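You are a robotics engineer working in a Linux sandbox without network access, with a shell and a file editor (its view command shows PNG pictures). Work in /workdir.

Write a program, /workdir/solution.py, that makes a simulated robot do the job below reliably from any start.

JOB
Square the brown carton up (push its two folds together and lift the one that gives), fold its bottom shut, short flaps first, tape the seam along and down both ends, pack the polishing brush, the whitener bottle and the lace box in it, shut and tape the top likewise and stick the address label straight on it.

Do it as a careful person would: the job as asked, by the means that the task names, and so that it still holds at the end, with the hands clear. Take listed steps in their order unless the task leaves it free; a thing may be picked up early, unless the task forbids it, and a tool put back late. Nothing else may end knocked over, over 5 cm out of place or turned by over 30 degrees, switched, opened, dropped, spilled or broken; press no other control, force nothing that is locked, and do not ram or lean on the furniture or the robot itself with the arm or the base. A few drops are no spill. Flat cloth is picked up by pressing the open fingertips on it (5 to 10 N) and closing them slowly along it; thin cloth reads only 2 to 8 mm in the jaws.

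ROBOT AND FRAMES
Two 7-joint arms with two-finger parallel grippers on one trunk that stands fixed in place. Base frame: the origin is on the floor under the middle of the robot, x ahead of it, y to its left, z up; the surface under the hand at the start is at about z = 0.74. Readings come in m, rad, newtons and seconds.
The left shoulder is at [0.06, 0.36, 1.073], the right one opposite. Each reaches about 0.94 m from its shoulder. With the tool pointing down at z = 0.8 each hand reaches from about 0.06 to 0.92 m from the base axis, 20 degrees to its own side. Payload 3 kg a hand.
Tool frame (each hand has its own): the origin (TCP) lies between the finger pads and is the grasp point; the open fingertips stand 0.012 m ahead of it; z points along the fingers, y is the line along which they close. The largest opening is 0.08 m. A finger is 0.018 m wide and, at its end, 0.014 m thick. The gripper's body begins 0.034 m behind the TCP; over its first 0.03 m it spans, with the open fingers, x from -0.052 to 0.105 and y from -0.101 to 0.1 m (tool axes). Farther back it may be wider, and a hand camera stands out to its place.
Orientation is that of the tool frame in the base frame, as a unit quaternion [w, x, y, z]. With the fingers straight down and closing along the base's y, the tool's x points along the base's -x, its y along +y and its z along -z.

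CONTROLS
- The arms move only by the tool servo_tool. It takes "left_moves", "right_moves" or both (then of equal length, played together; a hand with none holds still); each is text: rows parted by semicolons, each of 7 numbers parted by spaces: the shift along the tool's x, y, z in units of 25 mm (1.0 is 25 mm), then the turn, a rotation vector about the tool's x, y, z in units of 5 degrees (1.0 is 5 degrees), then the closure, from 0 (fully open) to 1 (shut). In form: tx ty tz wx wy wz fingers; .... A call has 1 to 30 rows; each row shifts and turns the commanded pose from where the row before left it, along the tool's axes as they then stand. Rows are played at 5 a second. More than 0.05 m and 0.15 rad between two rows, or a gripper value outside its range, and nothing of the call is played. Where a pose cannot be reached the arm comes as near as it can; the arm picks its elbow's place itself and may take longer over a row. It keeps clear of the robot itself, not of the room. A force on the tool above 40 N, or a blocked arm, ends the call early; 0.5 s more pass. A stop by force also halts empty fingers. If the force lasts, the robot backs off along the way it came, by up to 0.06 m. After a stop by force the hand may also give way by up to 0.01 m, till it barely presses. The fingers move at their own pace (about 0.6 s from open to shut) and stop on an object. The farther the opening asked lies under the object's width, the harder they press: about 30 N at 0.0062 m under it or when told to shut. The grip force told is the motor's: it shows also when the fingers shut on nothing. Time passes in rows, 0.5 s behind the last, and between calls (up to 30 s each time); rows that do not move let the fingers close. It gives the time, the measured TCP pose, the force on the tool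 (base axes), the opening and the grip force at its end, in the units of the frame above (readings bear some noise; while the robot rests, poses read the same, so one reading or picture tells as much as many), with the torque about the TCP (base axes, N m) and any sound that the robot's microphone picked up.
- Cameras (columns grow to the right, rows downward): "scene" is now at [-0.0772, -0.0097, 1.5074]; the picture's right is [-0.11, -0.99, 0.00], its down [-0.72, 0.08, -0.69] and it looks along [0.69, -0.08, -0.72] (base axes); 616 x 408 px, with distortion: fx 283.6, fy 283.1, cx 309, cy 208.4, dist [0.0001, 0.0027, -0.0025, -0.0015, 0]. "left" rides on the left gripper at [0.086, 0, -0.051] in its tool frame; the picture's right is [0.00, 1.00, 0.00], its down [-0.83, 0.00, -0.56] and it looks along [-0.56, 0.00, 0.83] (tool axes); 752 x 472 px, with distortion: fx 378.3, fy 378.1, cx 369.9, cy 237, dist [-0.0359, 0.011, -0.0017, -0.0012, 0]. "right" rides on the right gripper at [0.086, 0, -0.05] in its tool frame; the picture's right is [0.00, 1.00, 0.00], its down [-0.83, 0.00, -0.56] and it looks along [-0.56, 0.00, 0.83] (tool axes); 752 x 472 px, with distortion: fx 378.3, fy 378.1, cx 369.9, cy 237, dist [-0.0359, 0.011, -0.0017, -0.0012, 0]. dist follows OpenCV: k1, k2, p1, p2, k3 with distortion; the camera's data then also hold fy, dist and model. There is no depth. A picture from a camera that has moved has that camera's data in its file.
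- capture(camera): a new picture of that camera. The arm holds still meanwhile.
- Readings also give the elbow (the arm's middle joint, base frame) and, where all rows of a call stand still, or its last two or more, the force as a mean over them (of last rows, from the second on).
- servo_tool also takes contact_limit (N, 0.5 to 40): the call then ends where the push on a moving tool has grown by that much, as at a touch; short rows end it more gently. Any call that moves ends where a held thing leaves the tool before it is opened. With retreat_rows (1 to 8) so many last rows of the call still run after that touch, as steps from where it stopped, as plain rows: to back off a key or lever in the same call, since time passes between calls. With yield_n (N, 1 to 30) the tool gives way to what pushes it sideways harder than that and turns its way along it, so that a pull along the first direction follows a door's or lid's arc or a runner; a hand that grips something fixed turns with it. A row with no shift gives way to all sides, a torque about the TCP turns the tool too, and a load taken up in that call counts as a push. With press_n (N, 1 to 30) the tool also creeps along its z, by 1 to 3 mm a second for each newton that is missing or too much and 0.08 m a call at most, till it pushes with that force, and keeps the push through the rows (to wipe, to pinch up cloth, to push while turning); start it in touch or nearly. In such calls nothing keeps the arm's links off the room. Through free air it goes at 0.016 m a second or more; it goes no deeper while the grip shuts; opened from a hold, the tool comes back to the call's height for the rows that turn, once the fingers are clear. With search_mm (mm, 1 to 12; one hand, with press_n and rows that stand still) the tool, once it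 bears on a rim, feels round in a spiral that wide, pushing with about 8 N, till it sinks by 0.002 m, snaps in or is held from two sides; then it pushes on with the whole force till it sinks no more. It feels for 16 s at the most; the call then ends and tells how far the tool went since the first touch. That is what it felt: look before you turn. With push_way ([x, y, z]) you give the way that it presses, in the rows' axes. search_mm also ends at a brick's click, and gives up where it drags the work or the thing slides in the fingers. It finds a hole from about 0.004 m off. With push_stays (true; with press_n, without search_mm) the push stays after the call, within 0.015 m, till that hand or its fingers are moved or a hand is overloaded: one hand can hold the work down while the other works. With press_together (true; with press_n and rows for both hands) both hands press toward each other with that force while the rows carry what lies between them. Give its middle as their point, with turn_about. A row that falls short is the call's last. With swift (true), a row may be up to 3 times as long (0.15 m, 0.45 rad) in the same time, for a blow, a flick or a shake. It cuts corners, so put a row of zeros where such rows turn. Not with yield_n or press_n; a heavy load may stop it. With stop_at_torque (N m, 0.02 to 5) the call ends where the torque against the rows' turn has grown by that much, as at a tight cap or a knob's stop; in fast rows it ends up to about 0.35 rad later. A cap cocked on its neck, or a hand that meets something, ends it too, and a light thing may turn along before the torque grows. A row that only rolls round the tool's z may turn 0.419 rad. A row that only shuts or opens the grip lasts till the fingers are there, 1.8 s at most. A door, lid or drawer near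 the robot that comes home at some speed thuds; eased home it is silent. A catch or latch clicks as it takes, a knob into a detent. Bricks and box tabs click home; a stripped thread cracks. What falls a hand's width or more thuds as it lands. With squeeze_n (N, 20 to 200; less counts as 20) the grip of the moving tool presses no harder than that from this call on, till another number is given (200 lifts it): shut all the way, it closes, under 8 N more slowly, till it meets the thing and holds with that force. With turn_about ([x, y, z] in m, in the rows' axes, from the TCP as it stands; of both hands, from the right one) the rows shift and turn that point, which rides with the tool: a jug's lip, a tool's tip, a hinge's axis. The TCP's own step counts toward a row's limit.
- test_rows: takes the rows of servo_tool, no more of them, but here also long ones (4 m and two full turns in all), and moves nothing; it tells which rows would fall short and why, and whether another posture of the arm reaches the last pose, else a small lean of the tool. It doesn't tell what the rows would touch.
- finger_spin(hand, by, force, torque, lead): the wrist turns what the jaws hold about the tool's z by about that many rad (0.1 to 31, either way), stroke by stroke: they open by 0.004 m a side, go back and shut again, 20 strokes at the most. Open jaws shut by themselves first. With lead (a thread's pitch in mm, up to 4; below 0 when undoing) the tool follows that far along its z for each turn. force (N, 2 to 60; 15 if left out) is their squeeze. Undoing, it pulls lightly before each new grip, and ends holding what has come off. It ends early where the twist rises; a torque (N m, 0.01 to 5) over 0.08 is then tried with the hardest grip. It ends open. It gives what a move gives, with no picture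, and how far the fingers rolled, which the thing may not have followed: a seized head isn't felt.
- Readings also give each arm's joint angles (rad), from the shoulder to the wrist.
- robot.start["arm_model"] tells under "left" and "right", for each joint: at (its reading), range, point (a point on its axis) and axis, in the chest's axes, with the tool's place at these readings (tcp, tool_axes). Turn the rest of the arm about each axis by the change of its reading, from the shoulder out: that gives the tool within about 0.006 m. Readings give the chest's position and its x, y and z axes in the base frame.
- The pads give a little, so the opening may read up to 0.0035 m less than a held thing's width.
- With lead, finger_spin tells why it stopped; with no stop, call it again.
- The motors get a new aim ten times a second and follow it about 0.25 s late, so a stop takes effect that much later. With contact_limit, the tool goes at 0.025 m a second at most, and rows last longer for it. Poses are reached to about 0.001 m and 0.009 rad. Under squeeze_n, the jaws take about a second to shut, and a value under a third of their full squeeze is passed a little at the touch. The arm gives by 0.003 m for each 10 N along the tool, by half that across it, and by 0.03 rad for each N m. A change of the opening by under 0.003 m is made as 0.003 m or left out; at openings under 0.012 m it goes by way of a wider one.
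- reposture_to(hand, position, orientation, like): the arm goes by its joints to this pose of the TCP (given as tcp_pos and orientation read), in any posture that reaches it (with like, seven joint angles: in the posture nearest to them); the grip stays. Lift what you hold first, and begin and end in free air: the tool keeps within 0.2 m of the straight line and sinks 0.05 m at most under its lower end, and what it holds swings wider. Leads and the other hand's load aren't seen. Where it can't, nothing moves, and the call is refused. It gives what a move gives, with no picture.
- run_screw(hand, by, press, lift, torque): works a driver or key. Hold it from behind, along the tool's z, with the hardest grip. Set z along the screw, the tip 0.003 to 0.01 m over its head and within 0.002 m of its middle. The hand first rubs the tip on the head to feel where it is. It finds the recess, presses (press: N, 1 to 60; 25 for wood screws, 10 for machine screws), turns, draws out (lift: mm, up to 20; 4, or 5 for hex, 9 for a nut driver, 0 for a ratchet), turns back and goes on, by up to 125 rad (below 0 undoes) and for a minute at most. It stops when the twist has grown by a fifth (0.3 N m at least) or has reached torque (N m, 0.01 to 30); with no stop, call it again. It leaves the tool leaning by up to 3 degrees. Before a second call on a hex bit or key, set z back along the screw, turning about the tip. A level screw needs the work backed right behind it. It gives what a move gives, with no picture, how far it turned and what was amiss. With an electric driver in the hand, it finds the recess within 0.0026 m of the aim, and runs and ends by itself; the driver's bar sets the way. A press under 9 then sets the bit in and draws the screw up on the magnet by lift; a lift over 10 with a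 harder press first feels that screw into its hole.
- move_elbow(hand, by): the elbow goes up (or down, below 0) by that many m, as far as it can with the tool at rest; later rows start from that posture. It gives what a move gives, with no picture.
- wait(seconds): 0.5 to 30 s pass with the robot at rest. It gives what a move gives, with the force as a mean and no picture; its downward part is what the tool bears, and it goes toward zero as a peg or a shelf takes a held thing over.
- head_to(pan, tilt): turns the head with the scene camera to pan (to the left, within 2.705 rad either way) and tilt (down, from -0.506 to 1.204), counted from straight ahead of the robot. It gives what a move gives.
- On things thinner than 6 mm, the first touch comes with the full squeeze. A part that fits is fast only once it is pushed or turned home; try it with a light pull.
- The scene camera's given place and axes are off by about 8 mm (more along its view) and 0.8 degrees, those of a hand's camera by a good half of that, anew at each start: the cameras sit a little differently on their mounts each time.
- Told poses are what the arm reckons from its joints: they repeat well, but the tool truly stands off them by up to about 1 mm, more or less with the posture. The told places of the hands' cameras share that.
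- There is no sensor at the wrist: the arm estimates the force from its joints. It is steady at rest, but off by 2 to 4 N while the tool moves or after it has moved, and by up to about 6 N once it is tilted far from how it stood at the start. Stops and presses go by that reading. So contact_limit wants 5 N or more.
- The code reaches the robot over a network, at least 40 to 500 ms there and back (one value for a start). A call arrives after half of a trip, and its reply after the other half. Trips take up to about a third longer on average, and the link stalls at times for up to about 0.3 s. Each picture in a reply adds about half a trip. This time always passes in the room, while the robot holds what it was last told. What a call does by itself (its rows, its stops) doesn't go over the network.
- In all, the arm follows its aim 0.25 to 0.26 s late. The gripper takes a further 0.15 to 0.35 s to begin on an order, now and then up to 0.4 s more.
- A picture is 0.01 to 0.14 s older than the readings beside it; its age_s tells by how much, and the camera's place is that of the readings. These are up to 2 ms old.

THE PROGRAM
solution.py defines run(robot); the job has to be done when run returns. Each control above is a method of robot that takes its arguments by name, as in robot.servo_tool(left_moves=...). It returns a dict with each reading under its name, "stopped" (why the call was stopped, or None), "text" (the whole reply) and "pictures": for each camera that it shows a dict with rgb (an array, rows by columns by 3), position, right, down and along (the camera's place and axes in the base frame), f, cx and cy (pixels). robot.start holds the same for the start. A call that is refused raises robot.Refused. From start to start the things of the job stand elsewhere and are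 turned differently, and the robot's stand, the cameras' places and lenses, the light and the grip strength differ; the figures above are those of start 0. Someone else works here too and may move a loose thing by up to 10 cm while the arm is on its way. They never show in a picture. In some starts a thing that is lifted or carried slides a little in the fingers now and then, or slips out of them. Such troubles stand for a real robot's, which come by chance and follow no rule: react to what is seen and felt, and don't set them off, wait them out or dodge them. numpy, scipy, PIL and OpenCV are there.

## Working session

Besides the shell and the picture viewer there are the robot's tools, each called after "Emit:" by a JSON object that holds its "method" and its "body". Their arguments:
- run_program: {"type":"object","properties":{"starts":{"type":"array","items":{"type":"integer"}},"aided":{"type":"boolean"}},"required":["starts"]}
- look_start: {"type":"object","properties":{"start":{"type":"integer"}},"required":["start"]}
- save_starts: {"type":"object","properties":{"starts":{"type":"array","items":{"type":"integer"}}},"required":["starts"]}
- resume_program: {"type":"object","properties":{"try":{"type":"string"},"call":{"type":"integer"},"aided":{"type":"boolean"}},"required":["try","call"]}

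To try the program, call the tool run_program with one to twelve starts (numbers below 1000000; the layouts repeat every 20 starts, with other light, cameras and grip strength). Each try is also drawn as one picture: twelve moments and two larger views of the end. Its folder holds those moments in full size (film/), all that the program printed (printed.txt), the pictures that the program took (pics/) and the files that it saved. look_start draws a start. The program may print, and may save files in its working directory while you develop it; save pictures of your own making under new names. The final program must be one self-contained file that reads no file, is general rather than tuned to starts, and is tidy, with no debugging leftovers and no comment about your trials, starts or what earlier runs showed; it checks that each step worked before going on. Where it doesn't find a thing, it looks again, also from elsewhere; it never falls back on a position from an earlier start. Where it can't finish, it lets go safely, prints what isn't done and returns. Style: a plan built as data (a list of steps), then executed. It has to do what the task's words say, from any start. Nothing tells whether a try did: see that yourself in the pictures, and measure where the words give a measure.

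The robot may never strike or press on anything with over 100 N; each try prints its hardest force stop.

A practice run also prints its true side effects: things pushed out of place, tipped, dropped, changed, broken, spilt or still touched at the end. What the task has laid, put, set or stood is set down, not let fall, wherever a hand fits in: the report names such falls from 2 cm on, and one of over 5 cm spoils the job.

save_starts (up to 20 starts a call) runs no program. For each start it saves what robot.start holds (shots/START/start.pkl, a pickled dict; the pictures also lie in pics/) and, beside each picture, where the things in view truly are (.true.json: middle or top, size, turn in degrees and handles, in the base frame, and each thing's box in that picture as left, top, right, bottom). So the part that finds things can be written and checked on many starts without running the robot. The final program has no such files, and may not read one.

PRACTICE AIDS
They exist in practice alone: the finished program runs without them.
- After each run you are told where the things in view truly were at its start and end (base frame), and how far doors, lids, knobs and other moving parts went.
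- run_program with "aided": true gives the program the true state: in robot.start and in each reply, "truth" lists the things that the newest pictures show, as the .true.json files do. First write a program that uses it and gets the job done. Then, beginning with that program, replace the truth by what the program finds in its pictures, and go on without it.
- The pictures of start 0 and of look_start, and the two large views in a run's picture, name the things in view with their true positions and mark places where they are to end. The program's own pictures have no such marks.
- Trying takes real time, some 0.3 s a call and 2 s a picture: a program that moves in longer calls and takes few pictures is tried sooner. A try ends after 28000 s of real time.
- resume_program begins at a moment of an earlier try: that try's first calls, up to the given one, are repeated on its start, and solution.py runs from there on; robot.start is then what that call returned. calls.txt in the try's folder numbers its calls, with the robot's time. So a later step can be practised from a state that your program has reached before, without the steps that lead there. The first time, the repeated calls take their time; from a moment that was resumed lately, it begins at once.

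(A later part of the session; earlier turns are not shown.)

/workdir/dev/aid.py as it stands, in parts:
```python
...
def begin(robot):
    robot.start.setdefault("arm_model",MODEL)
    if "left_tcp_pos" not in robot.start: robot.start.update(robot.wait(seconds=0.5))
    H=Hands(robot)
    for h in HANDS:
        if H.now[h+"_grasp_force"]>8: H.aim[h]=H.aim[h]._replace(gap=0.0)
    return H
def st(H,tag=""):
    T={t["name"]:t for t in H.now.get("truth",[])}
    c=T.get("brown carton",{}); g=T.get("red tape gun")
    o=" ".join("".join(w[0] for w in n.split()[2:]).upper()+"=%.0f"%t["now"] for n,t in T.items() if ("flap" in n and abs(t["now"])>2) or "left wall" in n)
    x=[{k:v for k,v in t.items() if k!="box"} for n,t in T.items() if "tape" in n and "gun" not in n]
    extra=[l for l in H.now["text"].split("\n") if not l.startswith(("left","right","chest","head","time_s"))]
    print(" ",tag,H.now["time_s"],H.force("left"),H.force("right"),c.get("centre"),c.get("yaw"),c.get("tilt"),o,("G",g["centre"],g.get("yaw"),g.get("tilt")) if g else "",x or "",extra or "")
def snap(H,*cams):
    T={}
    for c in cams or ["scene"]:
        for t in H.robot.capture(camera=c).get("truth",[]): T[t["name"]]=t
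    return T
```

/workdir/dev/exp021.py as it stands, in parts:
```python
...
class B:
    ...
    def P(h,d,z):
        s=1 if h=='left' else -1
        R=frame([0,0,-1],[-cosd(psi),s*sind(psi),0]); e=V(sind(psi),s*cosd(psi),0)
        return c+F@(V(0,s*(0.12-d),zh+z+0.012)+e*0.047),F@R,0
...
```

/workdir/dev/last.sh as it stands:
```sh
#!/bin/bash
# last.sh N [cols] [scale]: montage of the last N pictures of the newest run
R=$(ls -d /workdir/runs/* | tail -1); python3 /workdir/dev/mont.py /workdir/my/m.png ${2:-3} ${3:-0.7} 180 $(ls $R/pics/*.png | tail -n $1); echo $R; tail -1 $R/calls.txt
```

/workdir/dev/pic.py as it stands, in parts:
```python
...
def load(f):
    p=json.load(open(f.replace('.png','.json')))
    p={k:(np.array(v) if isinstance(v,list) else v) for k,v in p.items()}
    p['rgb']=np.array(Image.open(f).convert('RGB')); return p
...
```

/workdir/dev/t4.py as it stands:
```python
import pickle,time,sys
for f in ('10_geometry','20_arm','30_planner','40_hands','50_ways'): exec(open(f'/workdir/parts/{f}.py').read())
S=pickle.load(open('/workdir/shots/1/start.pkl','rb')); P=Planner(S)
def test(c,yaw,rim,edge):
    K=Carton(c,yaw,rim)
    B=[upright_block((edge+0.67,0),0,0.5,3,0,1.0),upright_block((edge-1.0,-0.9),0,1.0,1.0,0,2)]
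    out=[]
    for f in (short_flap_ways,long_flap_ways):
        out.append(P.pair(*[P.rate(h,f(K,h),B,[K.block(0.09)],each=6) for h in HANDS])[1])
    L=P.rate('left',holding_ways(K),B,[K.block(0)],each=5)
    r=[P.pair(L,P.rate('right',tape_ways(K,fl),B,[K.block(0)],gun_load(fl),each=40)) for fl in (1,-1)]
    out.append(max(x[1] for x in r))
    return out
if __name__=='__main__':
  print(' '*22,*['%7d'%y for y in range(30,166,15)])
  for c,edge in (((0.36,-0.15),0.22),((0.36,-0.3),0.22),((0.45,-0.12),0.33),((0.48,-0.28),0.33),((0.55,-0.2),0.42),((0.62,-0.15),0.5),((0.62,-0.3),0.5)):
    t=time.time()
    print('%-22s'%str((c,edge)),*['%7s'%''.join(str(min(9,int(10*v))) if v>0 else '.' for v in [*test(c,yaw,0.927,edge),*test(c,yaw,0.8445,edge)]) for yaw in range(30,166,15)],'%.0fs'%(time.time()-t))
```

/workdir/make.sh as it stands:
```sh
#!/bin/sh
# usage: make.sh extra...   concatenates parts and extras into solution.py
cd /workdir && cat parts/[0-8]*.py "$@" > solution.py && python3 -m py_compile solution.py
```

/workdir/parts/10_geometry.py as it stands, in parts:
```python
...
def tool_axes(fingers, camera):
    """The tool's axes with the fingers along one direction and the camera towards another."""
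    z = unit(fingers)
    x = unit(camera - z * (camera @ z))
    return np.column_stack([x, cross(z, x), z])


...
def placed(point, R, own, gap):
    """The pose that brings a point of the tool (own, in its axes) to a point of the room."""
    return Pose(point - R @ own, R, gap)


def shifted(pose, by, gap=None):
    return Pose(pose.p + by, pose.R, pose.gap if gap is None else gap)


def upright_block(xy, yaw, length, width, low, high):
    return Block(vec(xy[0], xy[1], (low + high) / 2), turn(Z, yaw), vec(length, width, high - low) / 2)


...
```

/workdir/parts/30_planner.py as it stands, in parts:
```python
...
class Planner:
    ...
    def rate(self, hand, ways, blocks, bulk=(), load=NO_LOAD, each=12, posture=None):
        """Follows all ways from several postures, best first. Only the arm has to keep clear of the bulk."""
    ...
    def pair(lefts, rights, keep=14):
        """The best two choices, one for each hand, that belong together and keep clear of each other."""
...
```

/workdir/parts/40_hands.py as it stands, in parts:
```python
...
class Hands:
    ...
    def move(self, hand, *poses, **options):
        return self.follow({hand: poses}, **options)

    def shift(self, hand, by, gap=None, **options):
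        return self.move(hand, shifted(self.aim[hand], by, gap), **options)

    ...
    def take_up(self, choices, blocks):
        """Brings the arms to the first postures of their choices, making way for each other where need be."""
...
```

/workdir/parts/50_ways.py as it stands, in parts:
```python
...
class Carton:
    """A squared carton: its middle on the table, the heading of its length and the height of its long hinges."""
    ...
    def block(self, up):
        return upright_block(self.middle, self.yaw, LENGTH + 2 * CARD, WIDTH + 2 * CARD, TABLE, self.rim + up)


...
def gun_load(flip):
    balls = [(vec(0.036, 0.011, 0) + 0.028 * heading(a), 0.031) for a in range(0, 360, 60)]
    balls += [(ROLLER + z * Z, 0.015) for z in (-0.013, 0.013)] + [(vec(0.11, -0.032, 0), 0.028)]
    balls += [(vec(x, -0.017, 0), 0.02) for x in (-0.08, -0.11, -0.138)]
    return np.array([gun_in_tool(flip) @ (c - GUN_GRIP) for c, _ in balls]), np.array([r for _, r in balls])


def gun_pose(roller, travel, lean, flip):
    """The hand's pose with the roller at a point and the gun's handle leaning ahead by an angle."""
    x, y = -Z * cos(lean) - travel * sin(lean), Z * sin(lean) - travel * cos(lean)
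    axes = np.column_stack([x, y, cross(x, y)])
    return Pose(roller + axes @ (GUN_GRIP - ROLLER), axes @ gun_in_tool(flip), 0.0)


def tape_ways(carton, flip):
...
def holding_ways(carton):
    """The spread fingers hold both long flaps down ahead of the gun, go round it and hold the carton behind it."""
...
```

View /workdir/start0/pics/000_scene.png

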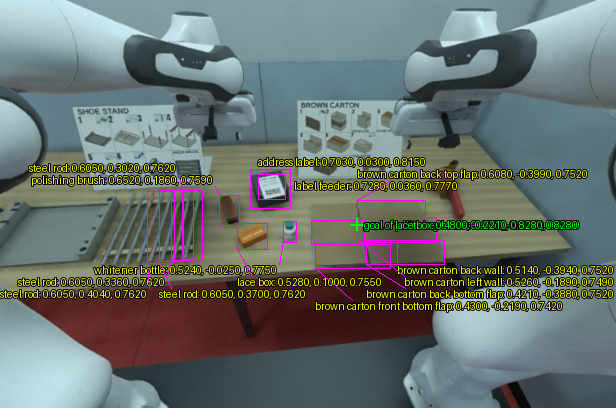

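```bash
cd /workdir && cat > dev/t5.py <<'EOF'
exec(open('/workdir/dev/t4.py').read().split("if __name__")[0])
print(' '*22,*['%7d'%y for y in range(0,166,15)])
for c,edge in (((0.36,-0.15),0.22),((0.45,-0.12),0.33),((0.48,-0.28),0.33),((0.55,-0.2),0.42),((0.62,-0.15),0.5)):
  for rim in (0.927,0.8445):
    row=[]
    for yaw in range(0,166,15):
        K=Carton(c,yaw,rim)
        B=[upright_block((edge+0.67,0),0,0.5,3,0,1.0),upright_block((edge-1.0,-0.9),0,1.0,1.0,0,2)]
        L=P.rate('left',holding_ways(K),B,[K.block(0)],each=5)
        s=''
        for way in (1,-1):
            l=[x for x in L if x.way.side==way]
            r=sum([P.rate('right',[w for w in tape_ways(K,fl) if w.side==way],B,[K.block(0)],gun_load(fl),each=40) for fl in (1,-1)],[])
            r.sort(key=lambda c:-c.merit)
            f=lambda v: str(min(9,int(10*v))) if v>0 else '.'
            s+=f(l[0].merit if l else 0)+f(r[0].merit if r else 0)+f(P.pair(l,r)[1] if l and r else 0)
        row.append(s)
    print('%-22s'%str((c,rim)),*['%7s'%s for s in row])
EOF
time python3 dev/t5.py
```

```text
                             0      15      30      45      60      75      90     105     120     135     150     165
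((0.36, -0.15), 0.927)  9..9..  9..9..  9..9..  9..9..  9..964  9..96.  9..9..  9..9..  9..9..  9..9..  9..9..  9..9..
((0.36, -0.15), 0.8445)  9..9..  9..9..  9..9..  9..9..  9..9..  9..9..  9..9..  9..9..  9..9..  9..9..  9..9..  9..9..
((0.45, -0.12), 0.927)  9..9..  9..9..  93.944  90.955  9..94.  9..9..  9..9..  9..9..  9..9..  9..9..  9..9..  9..9..
((0.45, -0.12), 0.8445)  9..9..  9..9..  9..9..  9..9..  9..9..  9..9..  9..9..  9..9..  9..9..  9..9..  9..9..  9..9..
((0.48, -0.28), 0.927)  ...9..  ...9..  ...851  ...85.  ...64.  ...34.  ......  ......  5.....  9.....  9.....  9.....
((0.48, -0.28), 0.8445)  ...9..  ...9..  ...9..  ...9..  ...9..  ...9..  ...9..  ...8..  9..7..  9.....  9.....  9.....
((0.55, -0.2), 0.927)   ...9..  ...955  .6.9..  ...9..  ...9..  ...9..  ...9..  ...9..  6..9..  9..4..  9.....  9.....
((0.55, -0.2), 0.8445)  ...9..  ...9..  ...9..  ...9..  ...9..  ...9..  ...9..  ...9..  9..9..  9..9..  9.....  9.....
((0.62, -0.15), 0.927)  ...9..  ...9..  ...9..  ...9..  .0.9..  ...9..  ...8..  ...6..  ...5..  8..4..  9.....  9.....
((0.62, -0.15), 0.8445)  ...9..  ...9..  ...9..  ...9..  .1.9..  ...9..  ...9..  ...9..  ...9..  9..9..  9.....  9.....
real	0m17.062s
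user	0m16.060s
sys	0m0.396s
```

```bash
cd /workdir && python3 - <<'EOF'
import json,glob
seen=set()
for f in glob.glob('shots/*/pics/*.true.json'):
    for t in json.load(open(f))['things']:
        if t['name'] not in seen:
            seen.add(t['name']); 
            if 'flap' not in t['name'] and 'rod' not in t['name']: print(f[6:22],t)
EOF
cat dev/mont.py dev/pic.py; cat runs/020_start1/printed.txt | tail -20
```

```text
3/pics/000_scene {'name': 'polishing brush', 'centre': [0.362, 0.127, 0.759], 'size': [0.12, 0.042, 0.038], 'yaw': 160.0, 'tilt': 0, 'foot_top_z': [0.74, 0.778], 'box': [222, 220, 246, 259]}
3/pics/000_scene {'name': 'brown carton inside', 'top': [0.396, -0.303, 0.828], 'size': [0.228, 0.158], 'yaw': -91.0}
3/pics/000_scene {'name': 'whitener bottle', 'centre': [0.35, -0.082, 0.775], 'size': [0.042, 0.042, 0.071], 'yaw': 90.0, 'tilt': 0, 'foot_top_z': [0.74, 0.811], 'box': [294, 217, 307, 238]}
3/pics/000_scene {'name': 'lace box', 'centre': [0.352, 0.016, 0.755], 'size': [0.085, 0.048, 0.03], 'yaw': -100.0, 'tilt': 0, 'foot_top_z': [0.74, 0.77], 'box': [256, 226, 284, 246]}
3/pics/000_scene {'name': 'address label', 'centre': [0.58, -0.045, 0.815], 'size': [0.076, 0.114, 0.0], 'yaw': -74.0, 'tilt': 0, 'foot_top_z': [0.814, 0.816], 'box': [259, 156, 293, 184]}
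3/pics/000_scene {'name': 'label feeder', 'centre': [0.605, -0.038, 0.777], 'size': [0.12, 0.118, 0.075], 'yaw': -74.0, 'tilt': 0, 'foot_top_z': [0.74, 0.815], 'box': [251, 150, 295, 193]}
3/pics/000_scene {'name': 'brown carton back wall', 'centre': [0.438, -0.473, 0.752], 'moves': 'turns', 'axis': [-1.0, 0.02, 0.0], 'pivot': [0.435, -0.593, 0.75], 'now': 178.0, 'shut_open': [90.0, 0.0], 'box': [364, 173, 438, 206]}
3/pics/000_scene {'name': 'brown carton left wall', 'centre': [0.441, -0.269, 0.749], 'moves': 'turns', 'axis': [-1.0, 0.02, 0.0], 'pivot': [0.44, -0.354, 0.75], 'now': 2.0, 'shut_open': [90.0, 0.0], 'box': [320, 184, 374, 215]}
3/pics/000_scene {'name': 'red tape gun', 'centre': [0.473, -0.654, 0.769], 'size': [0.307, 0.125, 0.058], 'yaw': -8.0, 'tilt': 0, 'foot_top_z': [0.74, 0.798], 'handles': [[0.378, -0.659, 0.769]], 'box': [420, 136, 470, 204]}
8/pics/000_scene {'name': 'brown carton', 'centre': [0.516, -0.218, 0.742], 'size': [0.24, 0.101, 0.004], 'yaw': -120.0, 'tilt': 0, 'foot_top_z': [0.74, 0.743]}
8/pics/000_scene {'name': 'leaflet', 'centre': [0.817, -0.237, 0.873], 'size': [0.42, 0.193, 0.265], 'yaw': -89.0, 'tilt': 0, 'foot_top_z': [0.74, 1.005], 'box': [319, 67, 427, 151]}
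import sys
from PIL import Image, ImageDraw
# usage: mont.py out cols scale rot files...
out,cols,scale,rot=sys.argv[1],int(sys.argv[2]),float(sys.argv[3]),int(sys.argv[4])
fs=sys.argv[5:]
ims=[]
for f in fs:
    im=Image.open(f).convert('RGB')
    if rot and 'scene' not in f and 'film' not in f: im=im.rotate(rot)
    im=im.resize((int(im.width*scale),int(im.height*scale)),Image.LANCZOS)
    ImageDraw.Draw(im).text((4,4),'/'.join(f.split('/')[-1:]),fill=(255,255,0))
    ims.append(im)
w=max(i.width for i in ims);h=max(i.height for i in ims)
W=Image.new('RGB',(w*cols,h*((len(ims)+cols-1)//cols)))
for k,im in enumerate(ims): W.paste(im,((k%cols)*w,(k//cols)*h))
W.save(out)
import json,numpy as np,cv2
from PIL import Image
def load(f):
    p=json.load(open(f.replace('.png','.json')))
    p={k:(np.array(v) if isinstance(v,list) else v) for k,v in p.items()}
    p['rgb']=np.array(Image.open(f).convert('RGB')); return p
def ray(p,u,v):
    K=np.array([[p['f'],0,p['cx']],[0,p['fy'],p['cy']],[0,0,1]])
    x,y=cv2.undistortPoints(np.array([[[u,v]]],float),K,p['dist'])[0,0]
    return p['along']+x*p['right']+y*p['down']
def tri(obs):
    A=np.zeros((3,3));b=np.zeros(3)
    for p,u,v in obs:
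        d=ray(p,u,v); d/=np.linalg.norm(d); M=np.eye(3)-np.outer(d,d); A+=M; b+=M@p['position']
    return np.linalg.solve(A,b)
  l t 135.3 [ 0.4184 -0.0683  0.9447] err [ 0.2  0.1 -1.1] 0.2 F [2.1, -1.7, 9.6] gap 0.0568 
    [2.1, -1.7, 9.6] [-2.0, 0.7, 0.4] [87.7] [0.407, -0.179, 0.876] -45.0 90 LBF=98 FBF=88 BBF=88 RBF=99 LTF=-1 
['brown carton', 'polishing brush', 'brown carton inside', 'whitener bottle', 'lace box', 'brown carton left bottom flap', 'brown carton front bottom flap', 'brown carton left wall', 'brown carton back bottom flap', 'brown carton back wall', 'brown carton right bottom flap', 'brown carton left top flap', 'brown carton front top flap', 'brown carton right wall', 'brown carton right top flap', 'red tape gun']
  r t 140.1 [ 0.4611 -0.5123  0.7692] err [ 1.4 -1.2  0.2] 0.2 F [-1.9, 1.1, 1.4] gap 0.0519 
  r t 143.6 [ 0.4607 -0.5121  0.7694] err [ 1.  -1.   0.4] 0.2 F [-2.6, 0.8, 2.0] gap 0.022 
[-1.9, 1.2, 1.8] [0.29, -0.26, 0.19] 41.2
   G {'name': 'red tape gun', 'centre': [0.504, -0.486, 0.769], 'yaw': 10.0, 'tilt': 0, 'foot_top_z': [0.74, 0.798], 'handles': [[0.415, -0.52, 0.769]]}
  r t 148.5 [ 0.4599 -0.5119  0.8694] err [ 0.2 -0.8  0.4] 0.4 F [-1.8, 0.6, -4.8] gap 0.022 
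[-1.5, 0.5, -4.7] [-0.14, 0.08, 0.02]
   G {'name': 'red tape gun', 'centre': [0.503, -0.487, 0.869], 'yaw': 10.0, 'tilt': 0, 'foot_top_z': [0.84, 0.898], 'handles': [[0.414, -0.52, 0.869]]}
```

View /workdir/runs/020_start1/pics/086_right.png

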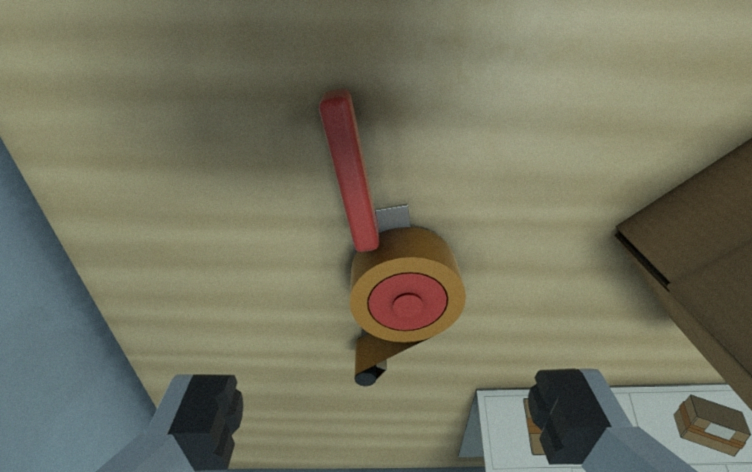

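```bash
cd /workdir && ls runs/019_start1/pics runs/00[2-8]*/pics | head -70; python3 - <<'EOF'
from PIL import Image
im=Image.open('/workdir/runs/020_start1/pics/086_right.png').crop((290,80,500,400)).resize((630,960),Image.LANCZOS)
im2=Image.open('/workdir/runs/020_start1/pics/089_right.png').resize((752,472))
im3=Image.open('/workdir/runs/020_start1/pics/095_right.png').resize((752,472))
W=Image.new('RGB',(1382,960));W.paste(im,(0,0));W.paste(im2,(630,0));W.paste(im3,(630,480));W.save('/workdir/my/m.png')
EOF
```

```text
runs/002_start4/pics:
000_left.json
000_left.png
000_right.json
000_right.png
000_scene.json
000_scene.png
003_right.json
003_right.png
006_right.json
006_right.png
008_right.json
008_right.png
011_right.json
011_right.png
013_right.json
013_right.png
017_right.json
017_right.png
020_right.json
020_right.png
022_right.json
022_right.png
025_right.json
025_right.png
029_right.json
029_right.png
033_left.json
033_left.png
035_left.json
035_left.png
038_left.json
038_left.png
040_left.json
040_left.png
041_scene.json
041_scene.png

runs/003_start4/pics:
000_left.json
000_left.png
000_right.json
000_right.png
000_scene.json
000_scene.png
004_left.json
004_left.png
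006_left.json
006_left.png
010_left.json
010_left.png
013_left.json
013_left.png

runs/004_start4/pics:
000_left.json
000_left.png
000_right.json
000_right.png
000_scene.json
000_scene.png
005_scene.json
005_scene.png
011_scene.json
011_scene.png
012_right.json
012_right.png
019_scene.json
019_scene.png
020_right.json
```

View /workdir/my/m.png

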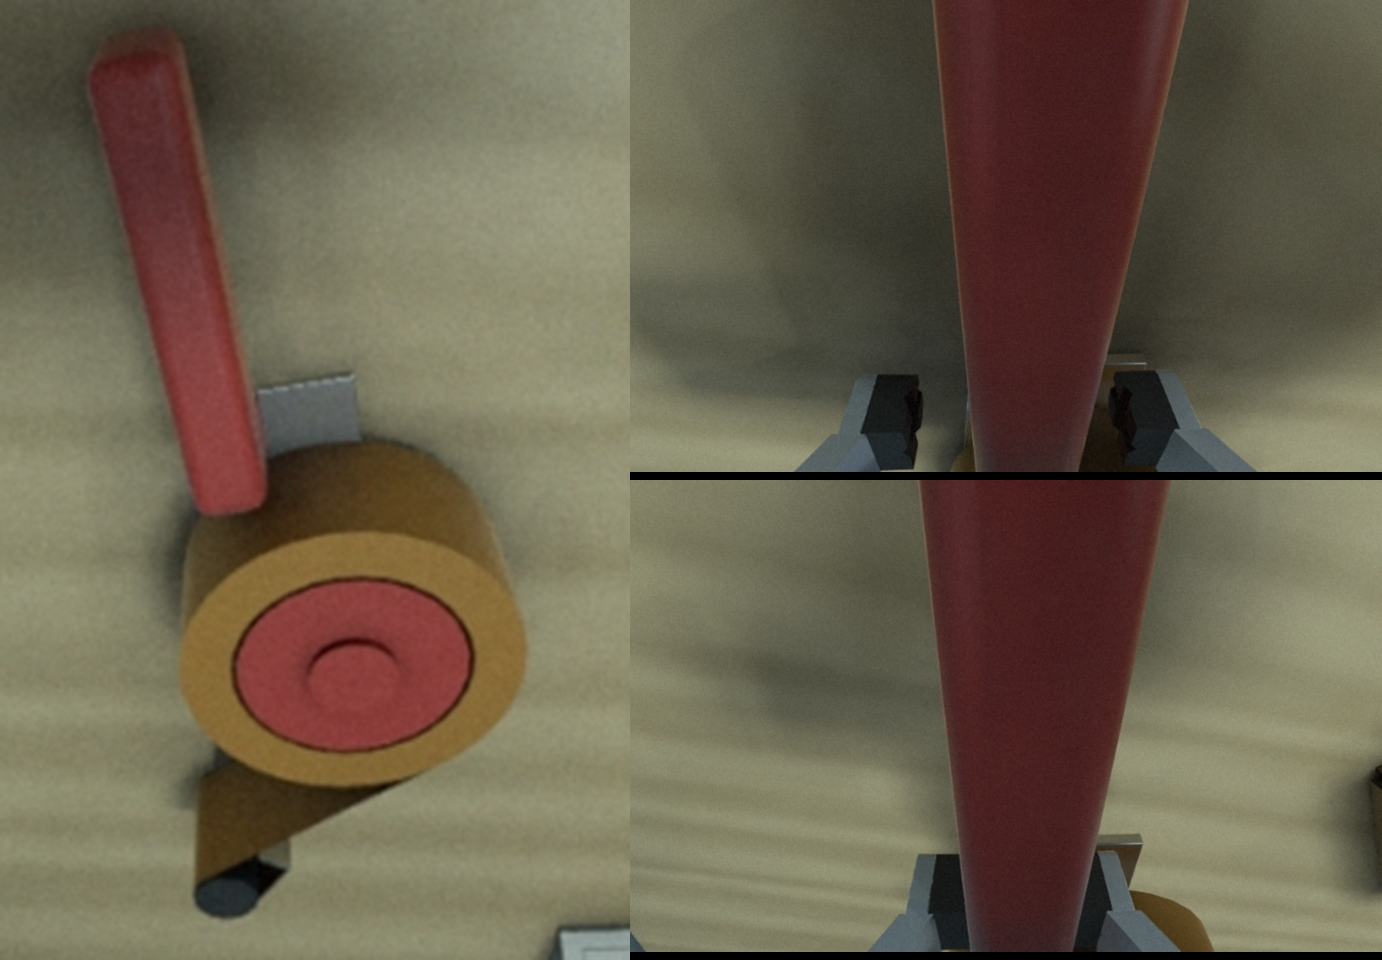

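```bash
cd /workdir && cat > dev/exp.py <<'EOF'

def run(robot):
    H=begin(robot); P=H.planner
    K=Carton((0.470,-0.1195),135,0.927)
    H.load["right"]=gun_load(1)
    B=[upright_block((0.33+0.67,0),0,0.5,3,0,1.0),upright_block((0.33-1.0,-0.9),0,1.0,1.0,0,2)]
    end,r=LENGTH/2+CARD,ROLLER_RADIUS
    G=lambda a,z,l: gun_pose(K.at(a,0,CARD+z),K.along,l,1)
    line=[(-end-0.05,0.05,-5),(-end-0.03,-0.06,-5),(-end-r,-0.06,-5),(-end-r,0,-5),(-end,r,-5),(-0.04,r,-10),(-0.04,r,-55)]
    C=P.rate("right",[Way([G(*x) for x in line])],B,[K.block(0)],gun_load(1),each=150)
    print(len(C),[round(c.merit,2) for c in C[:5]],C and C[0].postures[0])
    if not C:
        C=P.rate("right",[Way([G(*x) for x in line[:-1]])],B,[K.block(0)],gun_load(1),each=150)
        print(len(C),[round(c.merit,2) for c in C[:5]],C and C[0].postures[0])
    H.take_up({"right":C[0]},B+[K.block(0.0)])
    st(H,"up")
    H.move("right",G(*line[1]),hold=3); st(H,"pre")
    T=snap(H,"scene"); print(T.get("red tape gun"),T.get("brown carton"))
    for d in (0.006,0.002,0,-0.002,-0.004):
        H.move("right",G(-end-r-d,-0.06,-5),step=0.01,hold=3); st(H,"d%.3f"%d)
    for z in (-0.05,-0.03,-0.01):
        H.move("right",G(-end-r+0.003,z,-5),step=0.005,hold=3); st(H,"z%.3f"%z)
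    T=snap(H,"scene","left"); print([t for n,t in T.items() if "tape" in n])
    for ang in (0,30,60,90):
        H.move("right",G(-end-(r-0.002)*cos(ang),(r-0.002)*sin(ang),-5),step=0.005,hold=3); st(H,"ang%d"%ang)
    for a in (-0.1,-0.07,-0.04):
        H.move("right",G(a,r-0.002,-10),step=0.006,hold=3); st(H,"a%.3f"%a)
    T=snap(H,"scene","left"); print([t for n,t in T.items() if "tape" in n])
EOF
./make.sh dev/aid.py dev/exp.py
```

```text
(no output)
```

Emit:
{"method": "resume_program", "body": {"try": "020_start1", "call": 67, "aided": true}}

```text
start 1: the program ran to its end; ended at 195 s after 23 calls; force stops 0; side effects: wj carton back bottom is still touched; wj carton front bottom is still touched; wj gun is still touched; picture: runs/024_start1/film.png
truly, at the start (base frame, m): brown carton middle [0.48, -0.065, 0.742], turned -90.0 degrees; polishing brush middle [0.415, 0.125, 0.759], turned 0.0 degrees; brown carton inside top [0.435, -0.065, 0.828], turned -90.0 degrees; whitener bottle middle [0.387, 0.207, 0.775], turned 10.0 degrees; lace box middle [0.353, 0.321, 0.755], turned 67.0 degrees; address label middle [0.59, 0.18, 0.815], turned -90.0 degrees; brown carton back top flap middle [0.574, -0.235, 0.752], turned to 0.0 degrees (shut 90.0, open 0.0); steel rod middle [0.505, 0.452, 0.762], turned 0.0 degrees; brown carton back wall middle [0.48, -0.235, 0.752], turned to 178.0 degrees (shut 90.0, open 0.0); steel rod middle [0.505, 0.486, 0.762], turned 0.0 degrees; label feeder middle [0.616, 0.18, 0.777], turned -90.0 degrees; steel rod middle [0.505, 0.52, 0.762], turned 0.0 degrees; brown carton back bottom flap middle [0.386, -0.235, 0.752], turned to 0.0 degrees (shut 90.0, open 0.0); brown carton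 front top flap middle [0.574, -0.065, 0.742], turned to 0.0 degrees (shut 90.0, open 0.0); steel rod middle [0.505, 0.554, 0.762], turned 0.0 degrees; brown carton left top flap middle [0.57, -0.03, 0.749], turned to 0.0 degrees (shut 90.0, open 0.0)
truly, at the end (base frame, m): brown carton middle [0.407, -0.179, 0.876], turned -45.0 degrees; polishing brush middle [0.415, 0.125, 0.759], turned 0.0 degrees; brown carton inside top [0.468, -0.117, 0.921], turned -45.0 degrees; whitener bottle middle [0.387, 0.207, 0.775], turned 10.0 degrees; lace box middle [0.353, 0.321, 0.755], turned 67.0 degrees; address label middle [0.59, 0.18, 0.815], turned -90.0 degrees; brown carton left bottom flap middle [0.413, -0.065, 0.917], turned to 98.1 degrees (shut 90.0, open 0.0); red tape gun middle [0.55, -0.2, 1.073], turned 136.0 degrees; brown carton front bottom flap middle [0.437, -0.148, 0.928], turned to 89.2 degrees (shut 90.0, open 0.0); brown carton left wall middle [0.384, -0.033, 0.876], turned to 87.7 degrees (shut 90.0, open 0.0); brown carton back bottom flap middle [0.503, -0.09, 0.928], turned to 89.1 degrees (shut 90.0, open 0.0); brown carton back wall middle [0.533, -0.059, 0.876], turned to 92.3 degrees (shut 90.0, open 0.0); brown carton right bottom flap middle [0.528, -0.173, 0.917], turned to 98.7 degrees (shut 90.0, open 0.0); brown carton left top flap middle [0.383, -0.033, 0.787], turned to -1.3 degrees (shut 90.0, open 0.0); brown carton front top flap middle [0.407, -0.178, 0.783], turned to 0.5 degrees (shut 90.0, open 0.0); brown carton right wall middle [0.557, -0.204, 0.876], turned to 87.7 degrees (shut 90.0, open 0.0)
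truly, parts that move: brown carton back top flap turns from 90 (shut) to 0 (open) degrees: 0 at the start, 0 to 0 on the way, 0 at the end; brown carton back wall turns from 90 (shut) to 0 (open) degrees: 178 at the start, 92.3 to 178 on the way, 92.3 at the end; brown carton back bottom flap turns from 90 (shut) to 0 (open) degrees: 0 at the start, 0 to 89.2 on the way, 89.1 at the end; brown carton front top flap turns from 90 (shut) to 0 (open) degrees: 0 at the start, 0 to 1 on the way, 0.5 at the end; brown carton left top flap turns from 90 (shut) to 0 (open) degrees: 0 at the start, -1.3 to 0 on the way, -1.3 at the end; brown carton left bottom flap turns from 90 (shut) to 0 (open) degrees: 98.3 at the start, 98.1 to 98.3 on the way, 98.1 at the end; brown carton front bottom flap turns from 90 (shut) to 0 (open) degrees: 86.3 at the start, 86.3 to 89.3 on the way, 89.2 at the end; brown carton left wall turns from 90 (shut) to 0 (open) degrees: 87.7 at the start, 87.7 to 87.7 on the way, 87.7 at the end
F=89 LW=88 BBF=89 RBF=99 ('G', [0.612, -0.261, 1.009], 137.0, 90)  
  d0.000 166.0 [ 1.  -1.7  7.5] [ 1.  -1.2 -4.4] [0.407, -0.179, 0.876] -45.0 90 LBF=98 FBF=89 LW=88 BBF=89 RBF=99 ('G', [0.61, -0.259, 1.009], 137.0, 90)  
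  d-0.002 167.7 [ 0.6 -1.1  7.7] [ 2.4 -4.1 -4.6] [0.407, -0.178, 0.877] -45.0 90 LBF=98 FBF=89 LW=88 BBF=89 RBF=99 ('G', [0.61, -0.258, 1.009], 136.0, 90)  
  d-0.004 169.5 [-0.6  1.6  8.5] [ 3.3 -3.5 -3.9] [0.407, -0.178, 0.876] -45.0 90 LBF=98 FBF=89 LW=88 BBF=89 RBF=99 ('G', [0.609, -0.257, 1.009], 136.0, 90)  
  z-0.050 171.8 [-0.6  1.5  8.3] [ 1.9 -2.  -5.5] [0.407, -0.178, 0.876] -45.0 90 LBF=98 FBF=89 LW=88 BBF=89 RBF=99 ('G', [0.609, -0.258, 1.019], 137.0, 90)  
  z-0.030 174.1 [-0.8  1.4  8.2] [ 1.4 -3.4 -5.7] [0.407, -0.178, 0.876] -45.0 90 LBF=98 FBF=89 LW=88 BBF=89 RBF=99 ('G', [0.609, -0.258, 1.039], 137.0, 90)  
  z-0.010 176.7 [-0.7  1.3  7.8] [ 3.2 -3.1 -6.5] [0.407, -0.178, 0.876] -45.0 90 LBF=98 FBF=89 LW=88 BBF=89 RBF=99 ('G', [0.608, -0.258, 1.059], 136.0, 90)  ['heard: rip']
[{'name': 'red tape gun', 'centre': [0.608, -0.258, 1.059], 'size': [0.307, 0.125, 0.058], 'yaw': 136.0, 'tilt': 90, 'foot_top_z': [0.902, 1.217], 'handles': [[0.601, -0.251, 1.154]]}]
  ang0 180.3 [-0.6  0.9  7.8] [ 0.  -1.  -5.6] [0.407, -0.178, 0.876] -45.0 90 LBF=98 FBF=89 LW=88 BBF=89 RBF=99 ('G', [0.608, -0.257, 1.069], 136.0, 90)  
  ang30 182.4 [-0.2  0.7  7.4] [-0.8 -2.1 -4.8] [0.407, -0.178, 0.876] -45.0 90 LBF=98 FBF=89 LW=88 BBF=89 RBF=99 ('G', [0.607, -0.256, 1.073], 136.0, 90)  
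  ang60 184.3 [-0.5  0.8  7.7] [ 0.2 -1.2 -5.1] [0.407, -0.178, 0.876] -45.0 90 LBF=98 FBF=89 LW=88 BBF=89 RBF=99 ('G', [0.605, -0.253, 1.077], 136.0, 90)  
  ang90 186.2 [-0.6  0.9  7.7] [ 0.7 -2.3 -5.3] [0.407, -0.178, 0.876] -45.0 90 LBF=98 FBF=89 LW=88 BBF=89 RBF=99 ('G', [0.601, -0.251, 1.078], 136.0, 90)  
  a-0.100 188.2 [-0.7  0.4  7.4] [ 0.2 -0.9 -3.6] [0.407, -0.179, 0.876] -45.0 90 LBF=98 LW=88 FBF=89 BBF=89 RBF=99 ('G', [0.593, -0.242, 1.073], 136.0, 90)  
  a-0.070 190.8 [-0.1 -0.1  6.9] [ 0.9 -1.3 -4.5] [0.407, -0.179, 0.876] -45.0 90 LBF=98 FBF=89 LW=88 BBF=89 RBF=99 ('G', [0.571, -0.221, 1.073], 136.0, 90)  
  a-0.040 193.4 [-0.8  0.5  7.5] [ 1.1 -0.9 -3.3] [0.407, -0.179, 0.876] -45.0 90 LBF=98 FBF=89 LW=88 BBF=89 RBF=99 ('G', [0.55, -0.2, 1.073], 136.0, 90)  
[{'name': 'red tape gun', 'centre': [0.55, -0.2, 1.073], 'size': [0.307, 0.125, 0.058], 'yaw': 136.0, 'tilt': 90, 'foot_top_z': [0.911, 1.235], 'handles': [[0.55, -0.199, 1.168]]}]
```

```bash
cd /workdir && head -8 runs/024_start1/printed.txt | cut -c1-300; cat runs/024_start1/calls.txt | tail -24 | tr '\n' ';'; dev/last.sh 4 2 1; ls runs/024_start1/film
```

```text
54 [np.float64(1.3), np.float64(1.3), np.float64(1.3), np.float64(1.3), np.float64(1.3)] [-0.0195 -0.1841 -0.0313  2.4094  2.0706  1.0067  0.8536]
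  up 157.5 [ 1.7 -2.5  7.1] [ 0.4 -0.9 -4.1] [0.407, -0.179, 0.876] -45.0 90 LBF=98 FBF=89 LW=88 BBF=89 RBF=99 ('G', [0.637, -0.286, 1.119], 137.0, 90)  
  pre 159.6 [ 0.9 -2.1  7.5] [ 0.3 -1.2 -2.9] [0.407, -0.179, 0.876] -45.0 90 LBF=98 FBF=89 LW=88 BBF=89 RBF=99 ('G', [0.622, -0.271, 1.009], 137.0, 90)  
{'name': 'red tape gun', 'centre': [0.623, -0.272, 1.009], 'size': [0.307, 0.125, 0.058], 'yaw': 137.0, 'tilt': 90, 'foot_top_z': [0.85, 1.167], 'handles': [[0.616, -0.265, 1.103]]} {'name': 'brown carton', 'centre': [0.407, -0.179, 0.876], 'size': [0.24, 0.101, 0.004], 'yaw': -45.0, 'tilt': 90, 'fo
  d0.006 162.4 [ 1.1 -1.8  7.4] [ 0.1 -1.1 -4.4] [0.407, -0.179, 0.876] -45.0 90 LBF=98 FBF=89 LW=88 BBF=89 RBF=99 ('G', [0.614, -0.263, 1.009], 137.0, 90)  
  d0.002 164.3 [ 1.  -1.8  7.5] [-1.  -1.7 -4.3] [0.407, -0.179, 0.876] -45.0 90 LBF=98 FBF=89 LW=88 BBF=89 RBF=99 ('G', [0.612, -0.261, 1.009], 137.0, 90)  
  d0.000 166.0 [ 1.  -1.7  7.5] [ 1.  -1.2 -4.4] [0.407, -0.179, 0.876] -45.0 90 LBF=98 FBF=89 LW=88 BBF=89 RBF=99 ('G', [0.61, -0.259, 1.009], 137.0, 90)  
  d-0.002 167.7 [ 0.6 -1.1  7.7] [ 2.4 -4.1 -4.6] [0.407, -0.178, 0.877] -45.0 90 LBF=98 FBF=89 LW=88 BBF=89 RBF=99 ('G', [0.61, -0.258, 1.009], 136.0, 90)  
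67 151.6 s capture;68 154.7 s reposture_to;69 157.5 s reposture_to;70 159.6 s servo_tool;71 160.2 s capture;72 162.4 s servo_tool;73 164.3 s servo_tool;74 166.0 s servo_tool;75 167.7 s servo_tool;76 169.5 s servo_tool;77 171.8 s servo_tool;78 174.1 s servo_tool;79 176.7 s servo_tool;80 177.3 s capture;81 177.9 s capture;82 180.3 s servo_tool;83 182.4 s servo_tool;84 184.3 s servo_tool;85 186.2 s servo_tool;86 188.2 s servo_tool;87 190.8 s servo_tool;88 193.4 s servo_tool;89 193.8 s capture;90 194.5 s capture;/workdir/runs/024_start1
90 194.5 s capture
00_132s.png
01_140s.png
02_149s.png
03_149s.png
04_152s.png
05_160s.png
06_169s.png
07_177s.png
08_188s.png
09_188s.png
10_194s.png
11_195s.png
```

View /workdir/my/m.png

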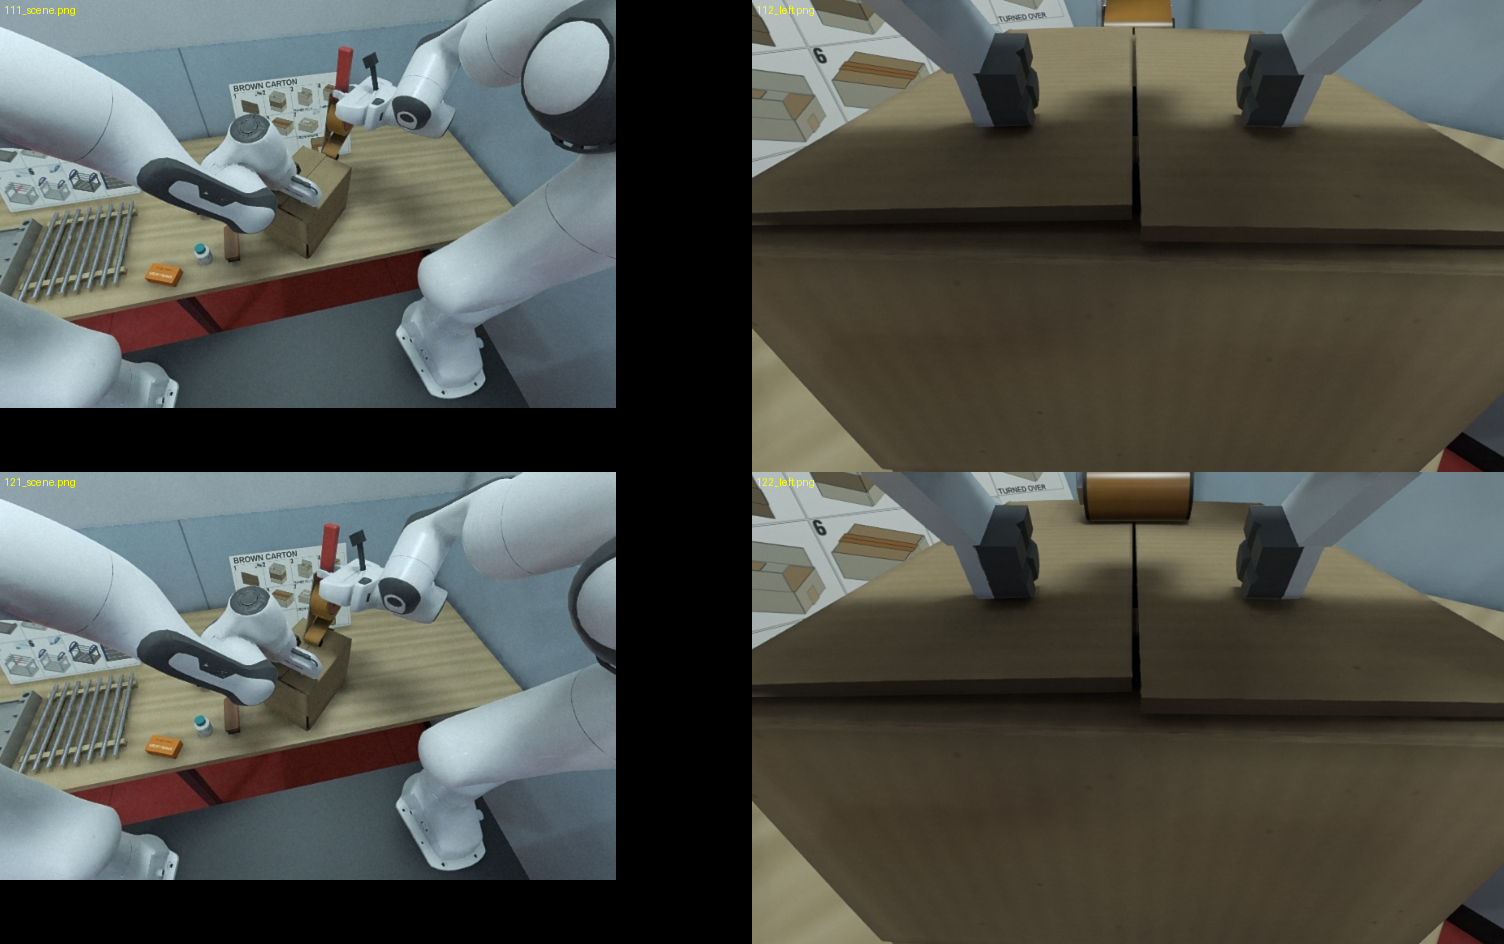

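View /workdir/runs/024_start1/film.png

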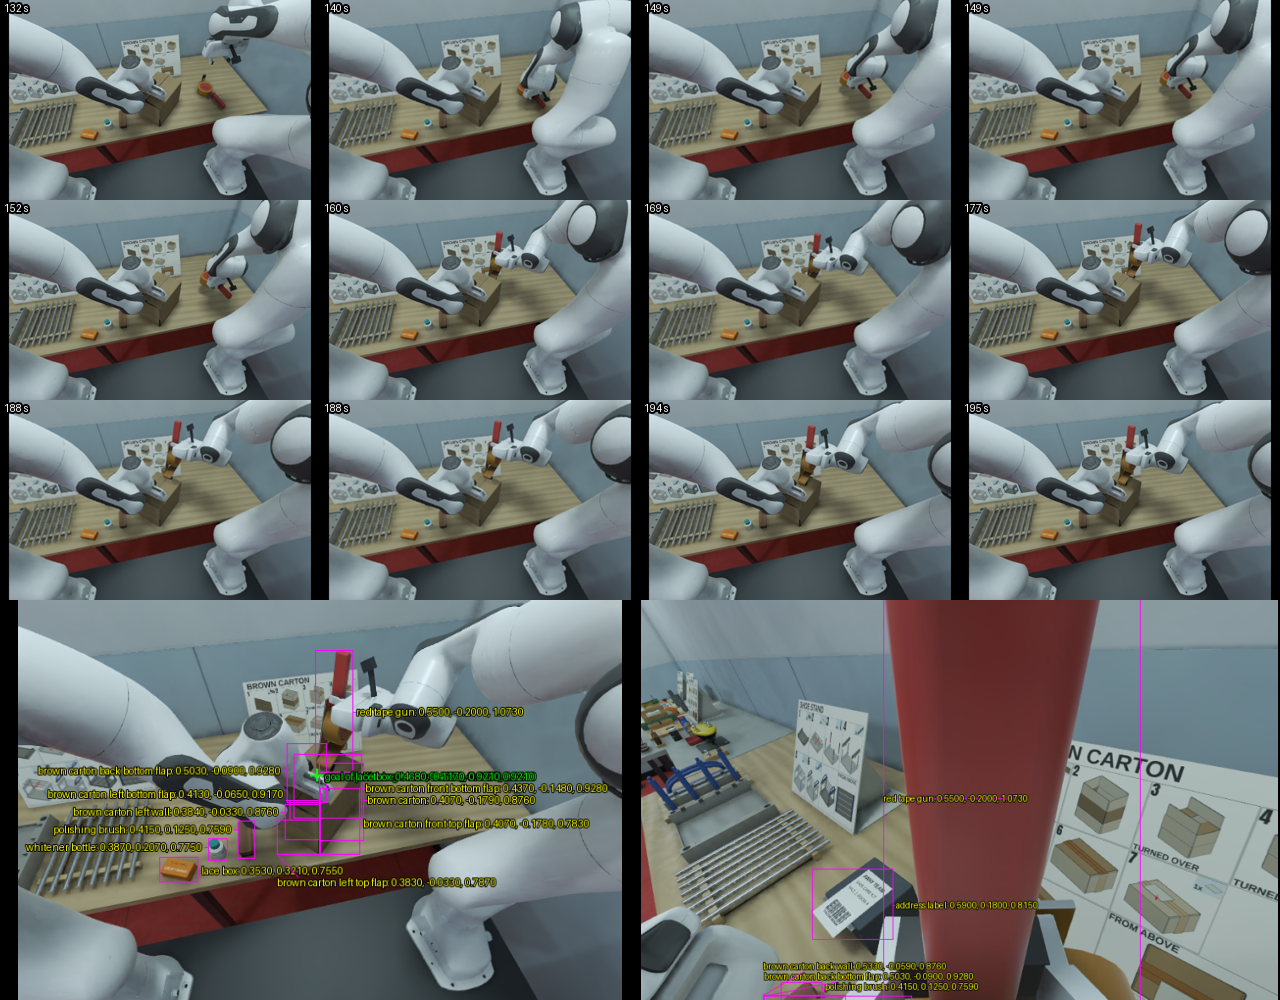

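```bash
cd /workdir && python3 - <<'EOF'
from PIL import Image
a=Image.open('/workdir/runs/024_start1/pics/111_scene.png').crop((270,110,390,230)).resize((720,720),Image.LANCZOS)
b=Image.open('/workdir/runs/024_start1/pics/121_scene.png').crop((270,110,390,230)).resize((720,720),Image.LANCZOS)
W=Image.new('RGB',(1440,720));W.paste(a,(0,0));W.paste(b,(720,0));W.save('/workdir/my/m.png')
EOF
```

```text
(no output)
```

View /workdir/my/m.png

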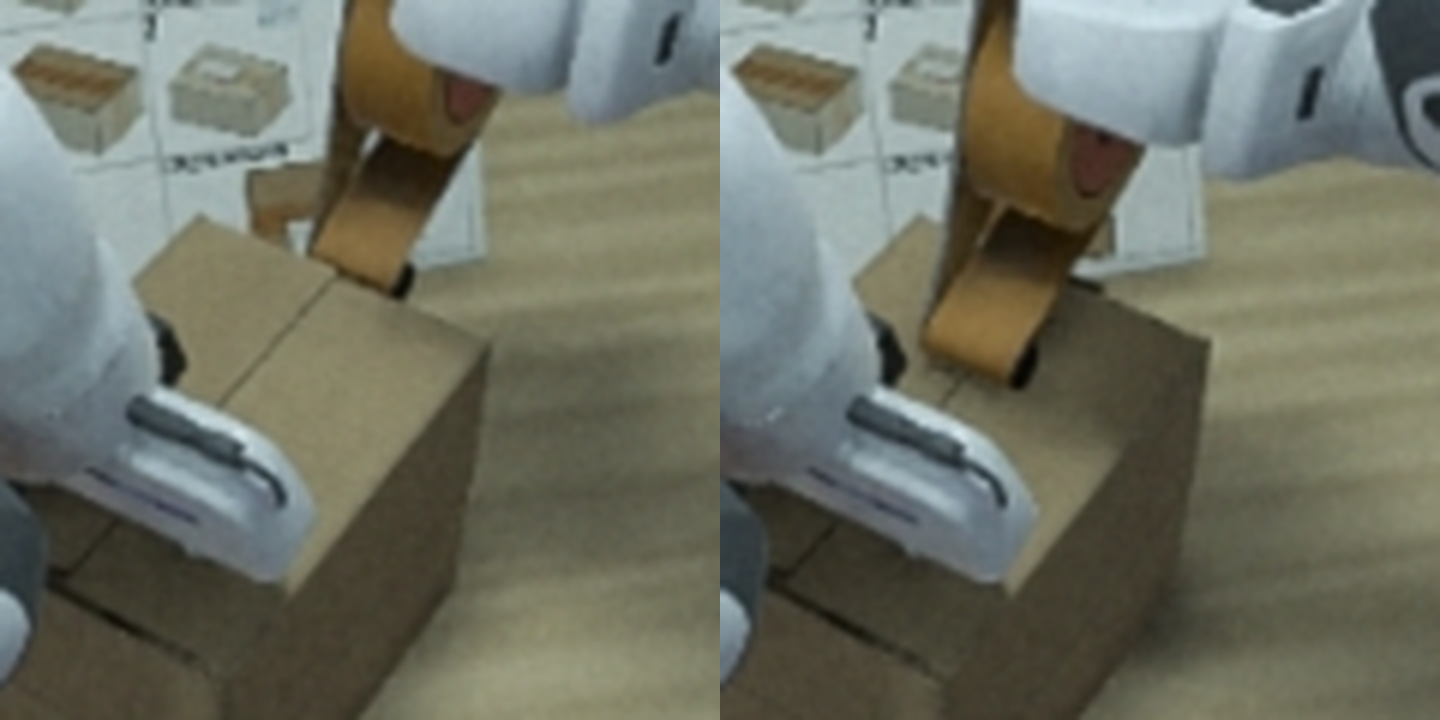

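```bash
cd /workdir && cat > dev/exp.py <<'EOF'

def run(robot):
    H=begin(robot); P=H.planner
    K=Carton((0.470,-0.1195),135,0.927)
    H.aim["left"]=shifted(H.aim["left"],-0.003*Z,0.056)
    H.load["right"]=gun_load(1)
    B=[upright_block((0.33+0.67,0),0,0.5,3,0,1.0),upright_block((0.33-1.0,-0.9),0,1.0,1.0,0,2)]
    end,r=LENGTH/2+CARD,ROLLER_RADIUS
    G=lambda a,z,l: gun_pose(K.at(a,0,CARD+z),K.along,l,1)
    for z in (0.02,0.04,0.08):
        H.move("right",G(-0.04,z,-10),step=0.006,hold=3); st(H,"z%.3f"%z)
    snap(H,"scene","left")
    H.shift("right",vec(0,-0.1,0.1))
    print(H.now["text"])
    T=snap(H,"scene","left"); print([t for n,t in T.items() if "tape" in n])
    view=placed(K.at(-0.3,0,0.03),tool_axes(K.along*0.6-0.8*Z,-K.along),vec(0.086,0,-0.05),0)
    C=P.rate("right",[Way([view])],B,[K.block(0)],gun_load(1),each=150)
    print(len(C))
EOF
./make.sh dev/aid.py dev/exp.py
```

```text
(no output)
```

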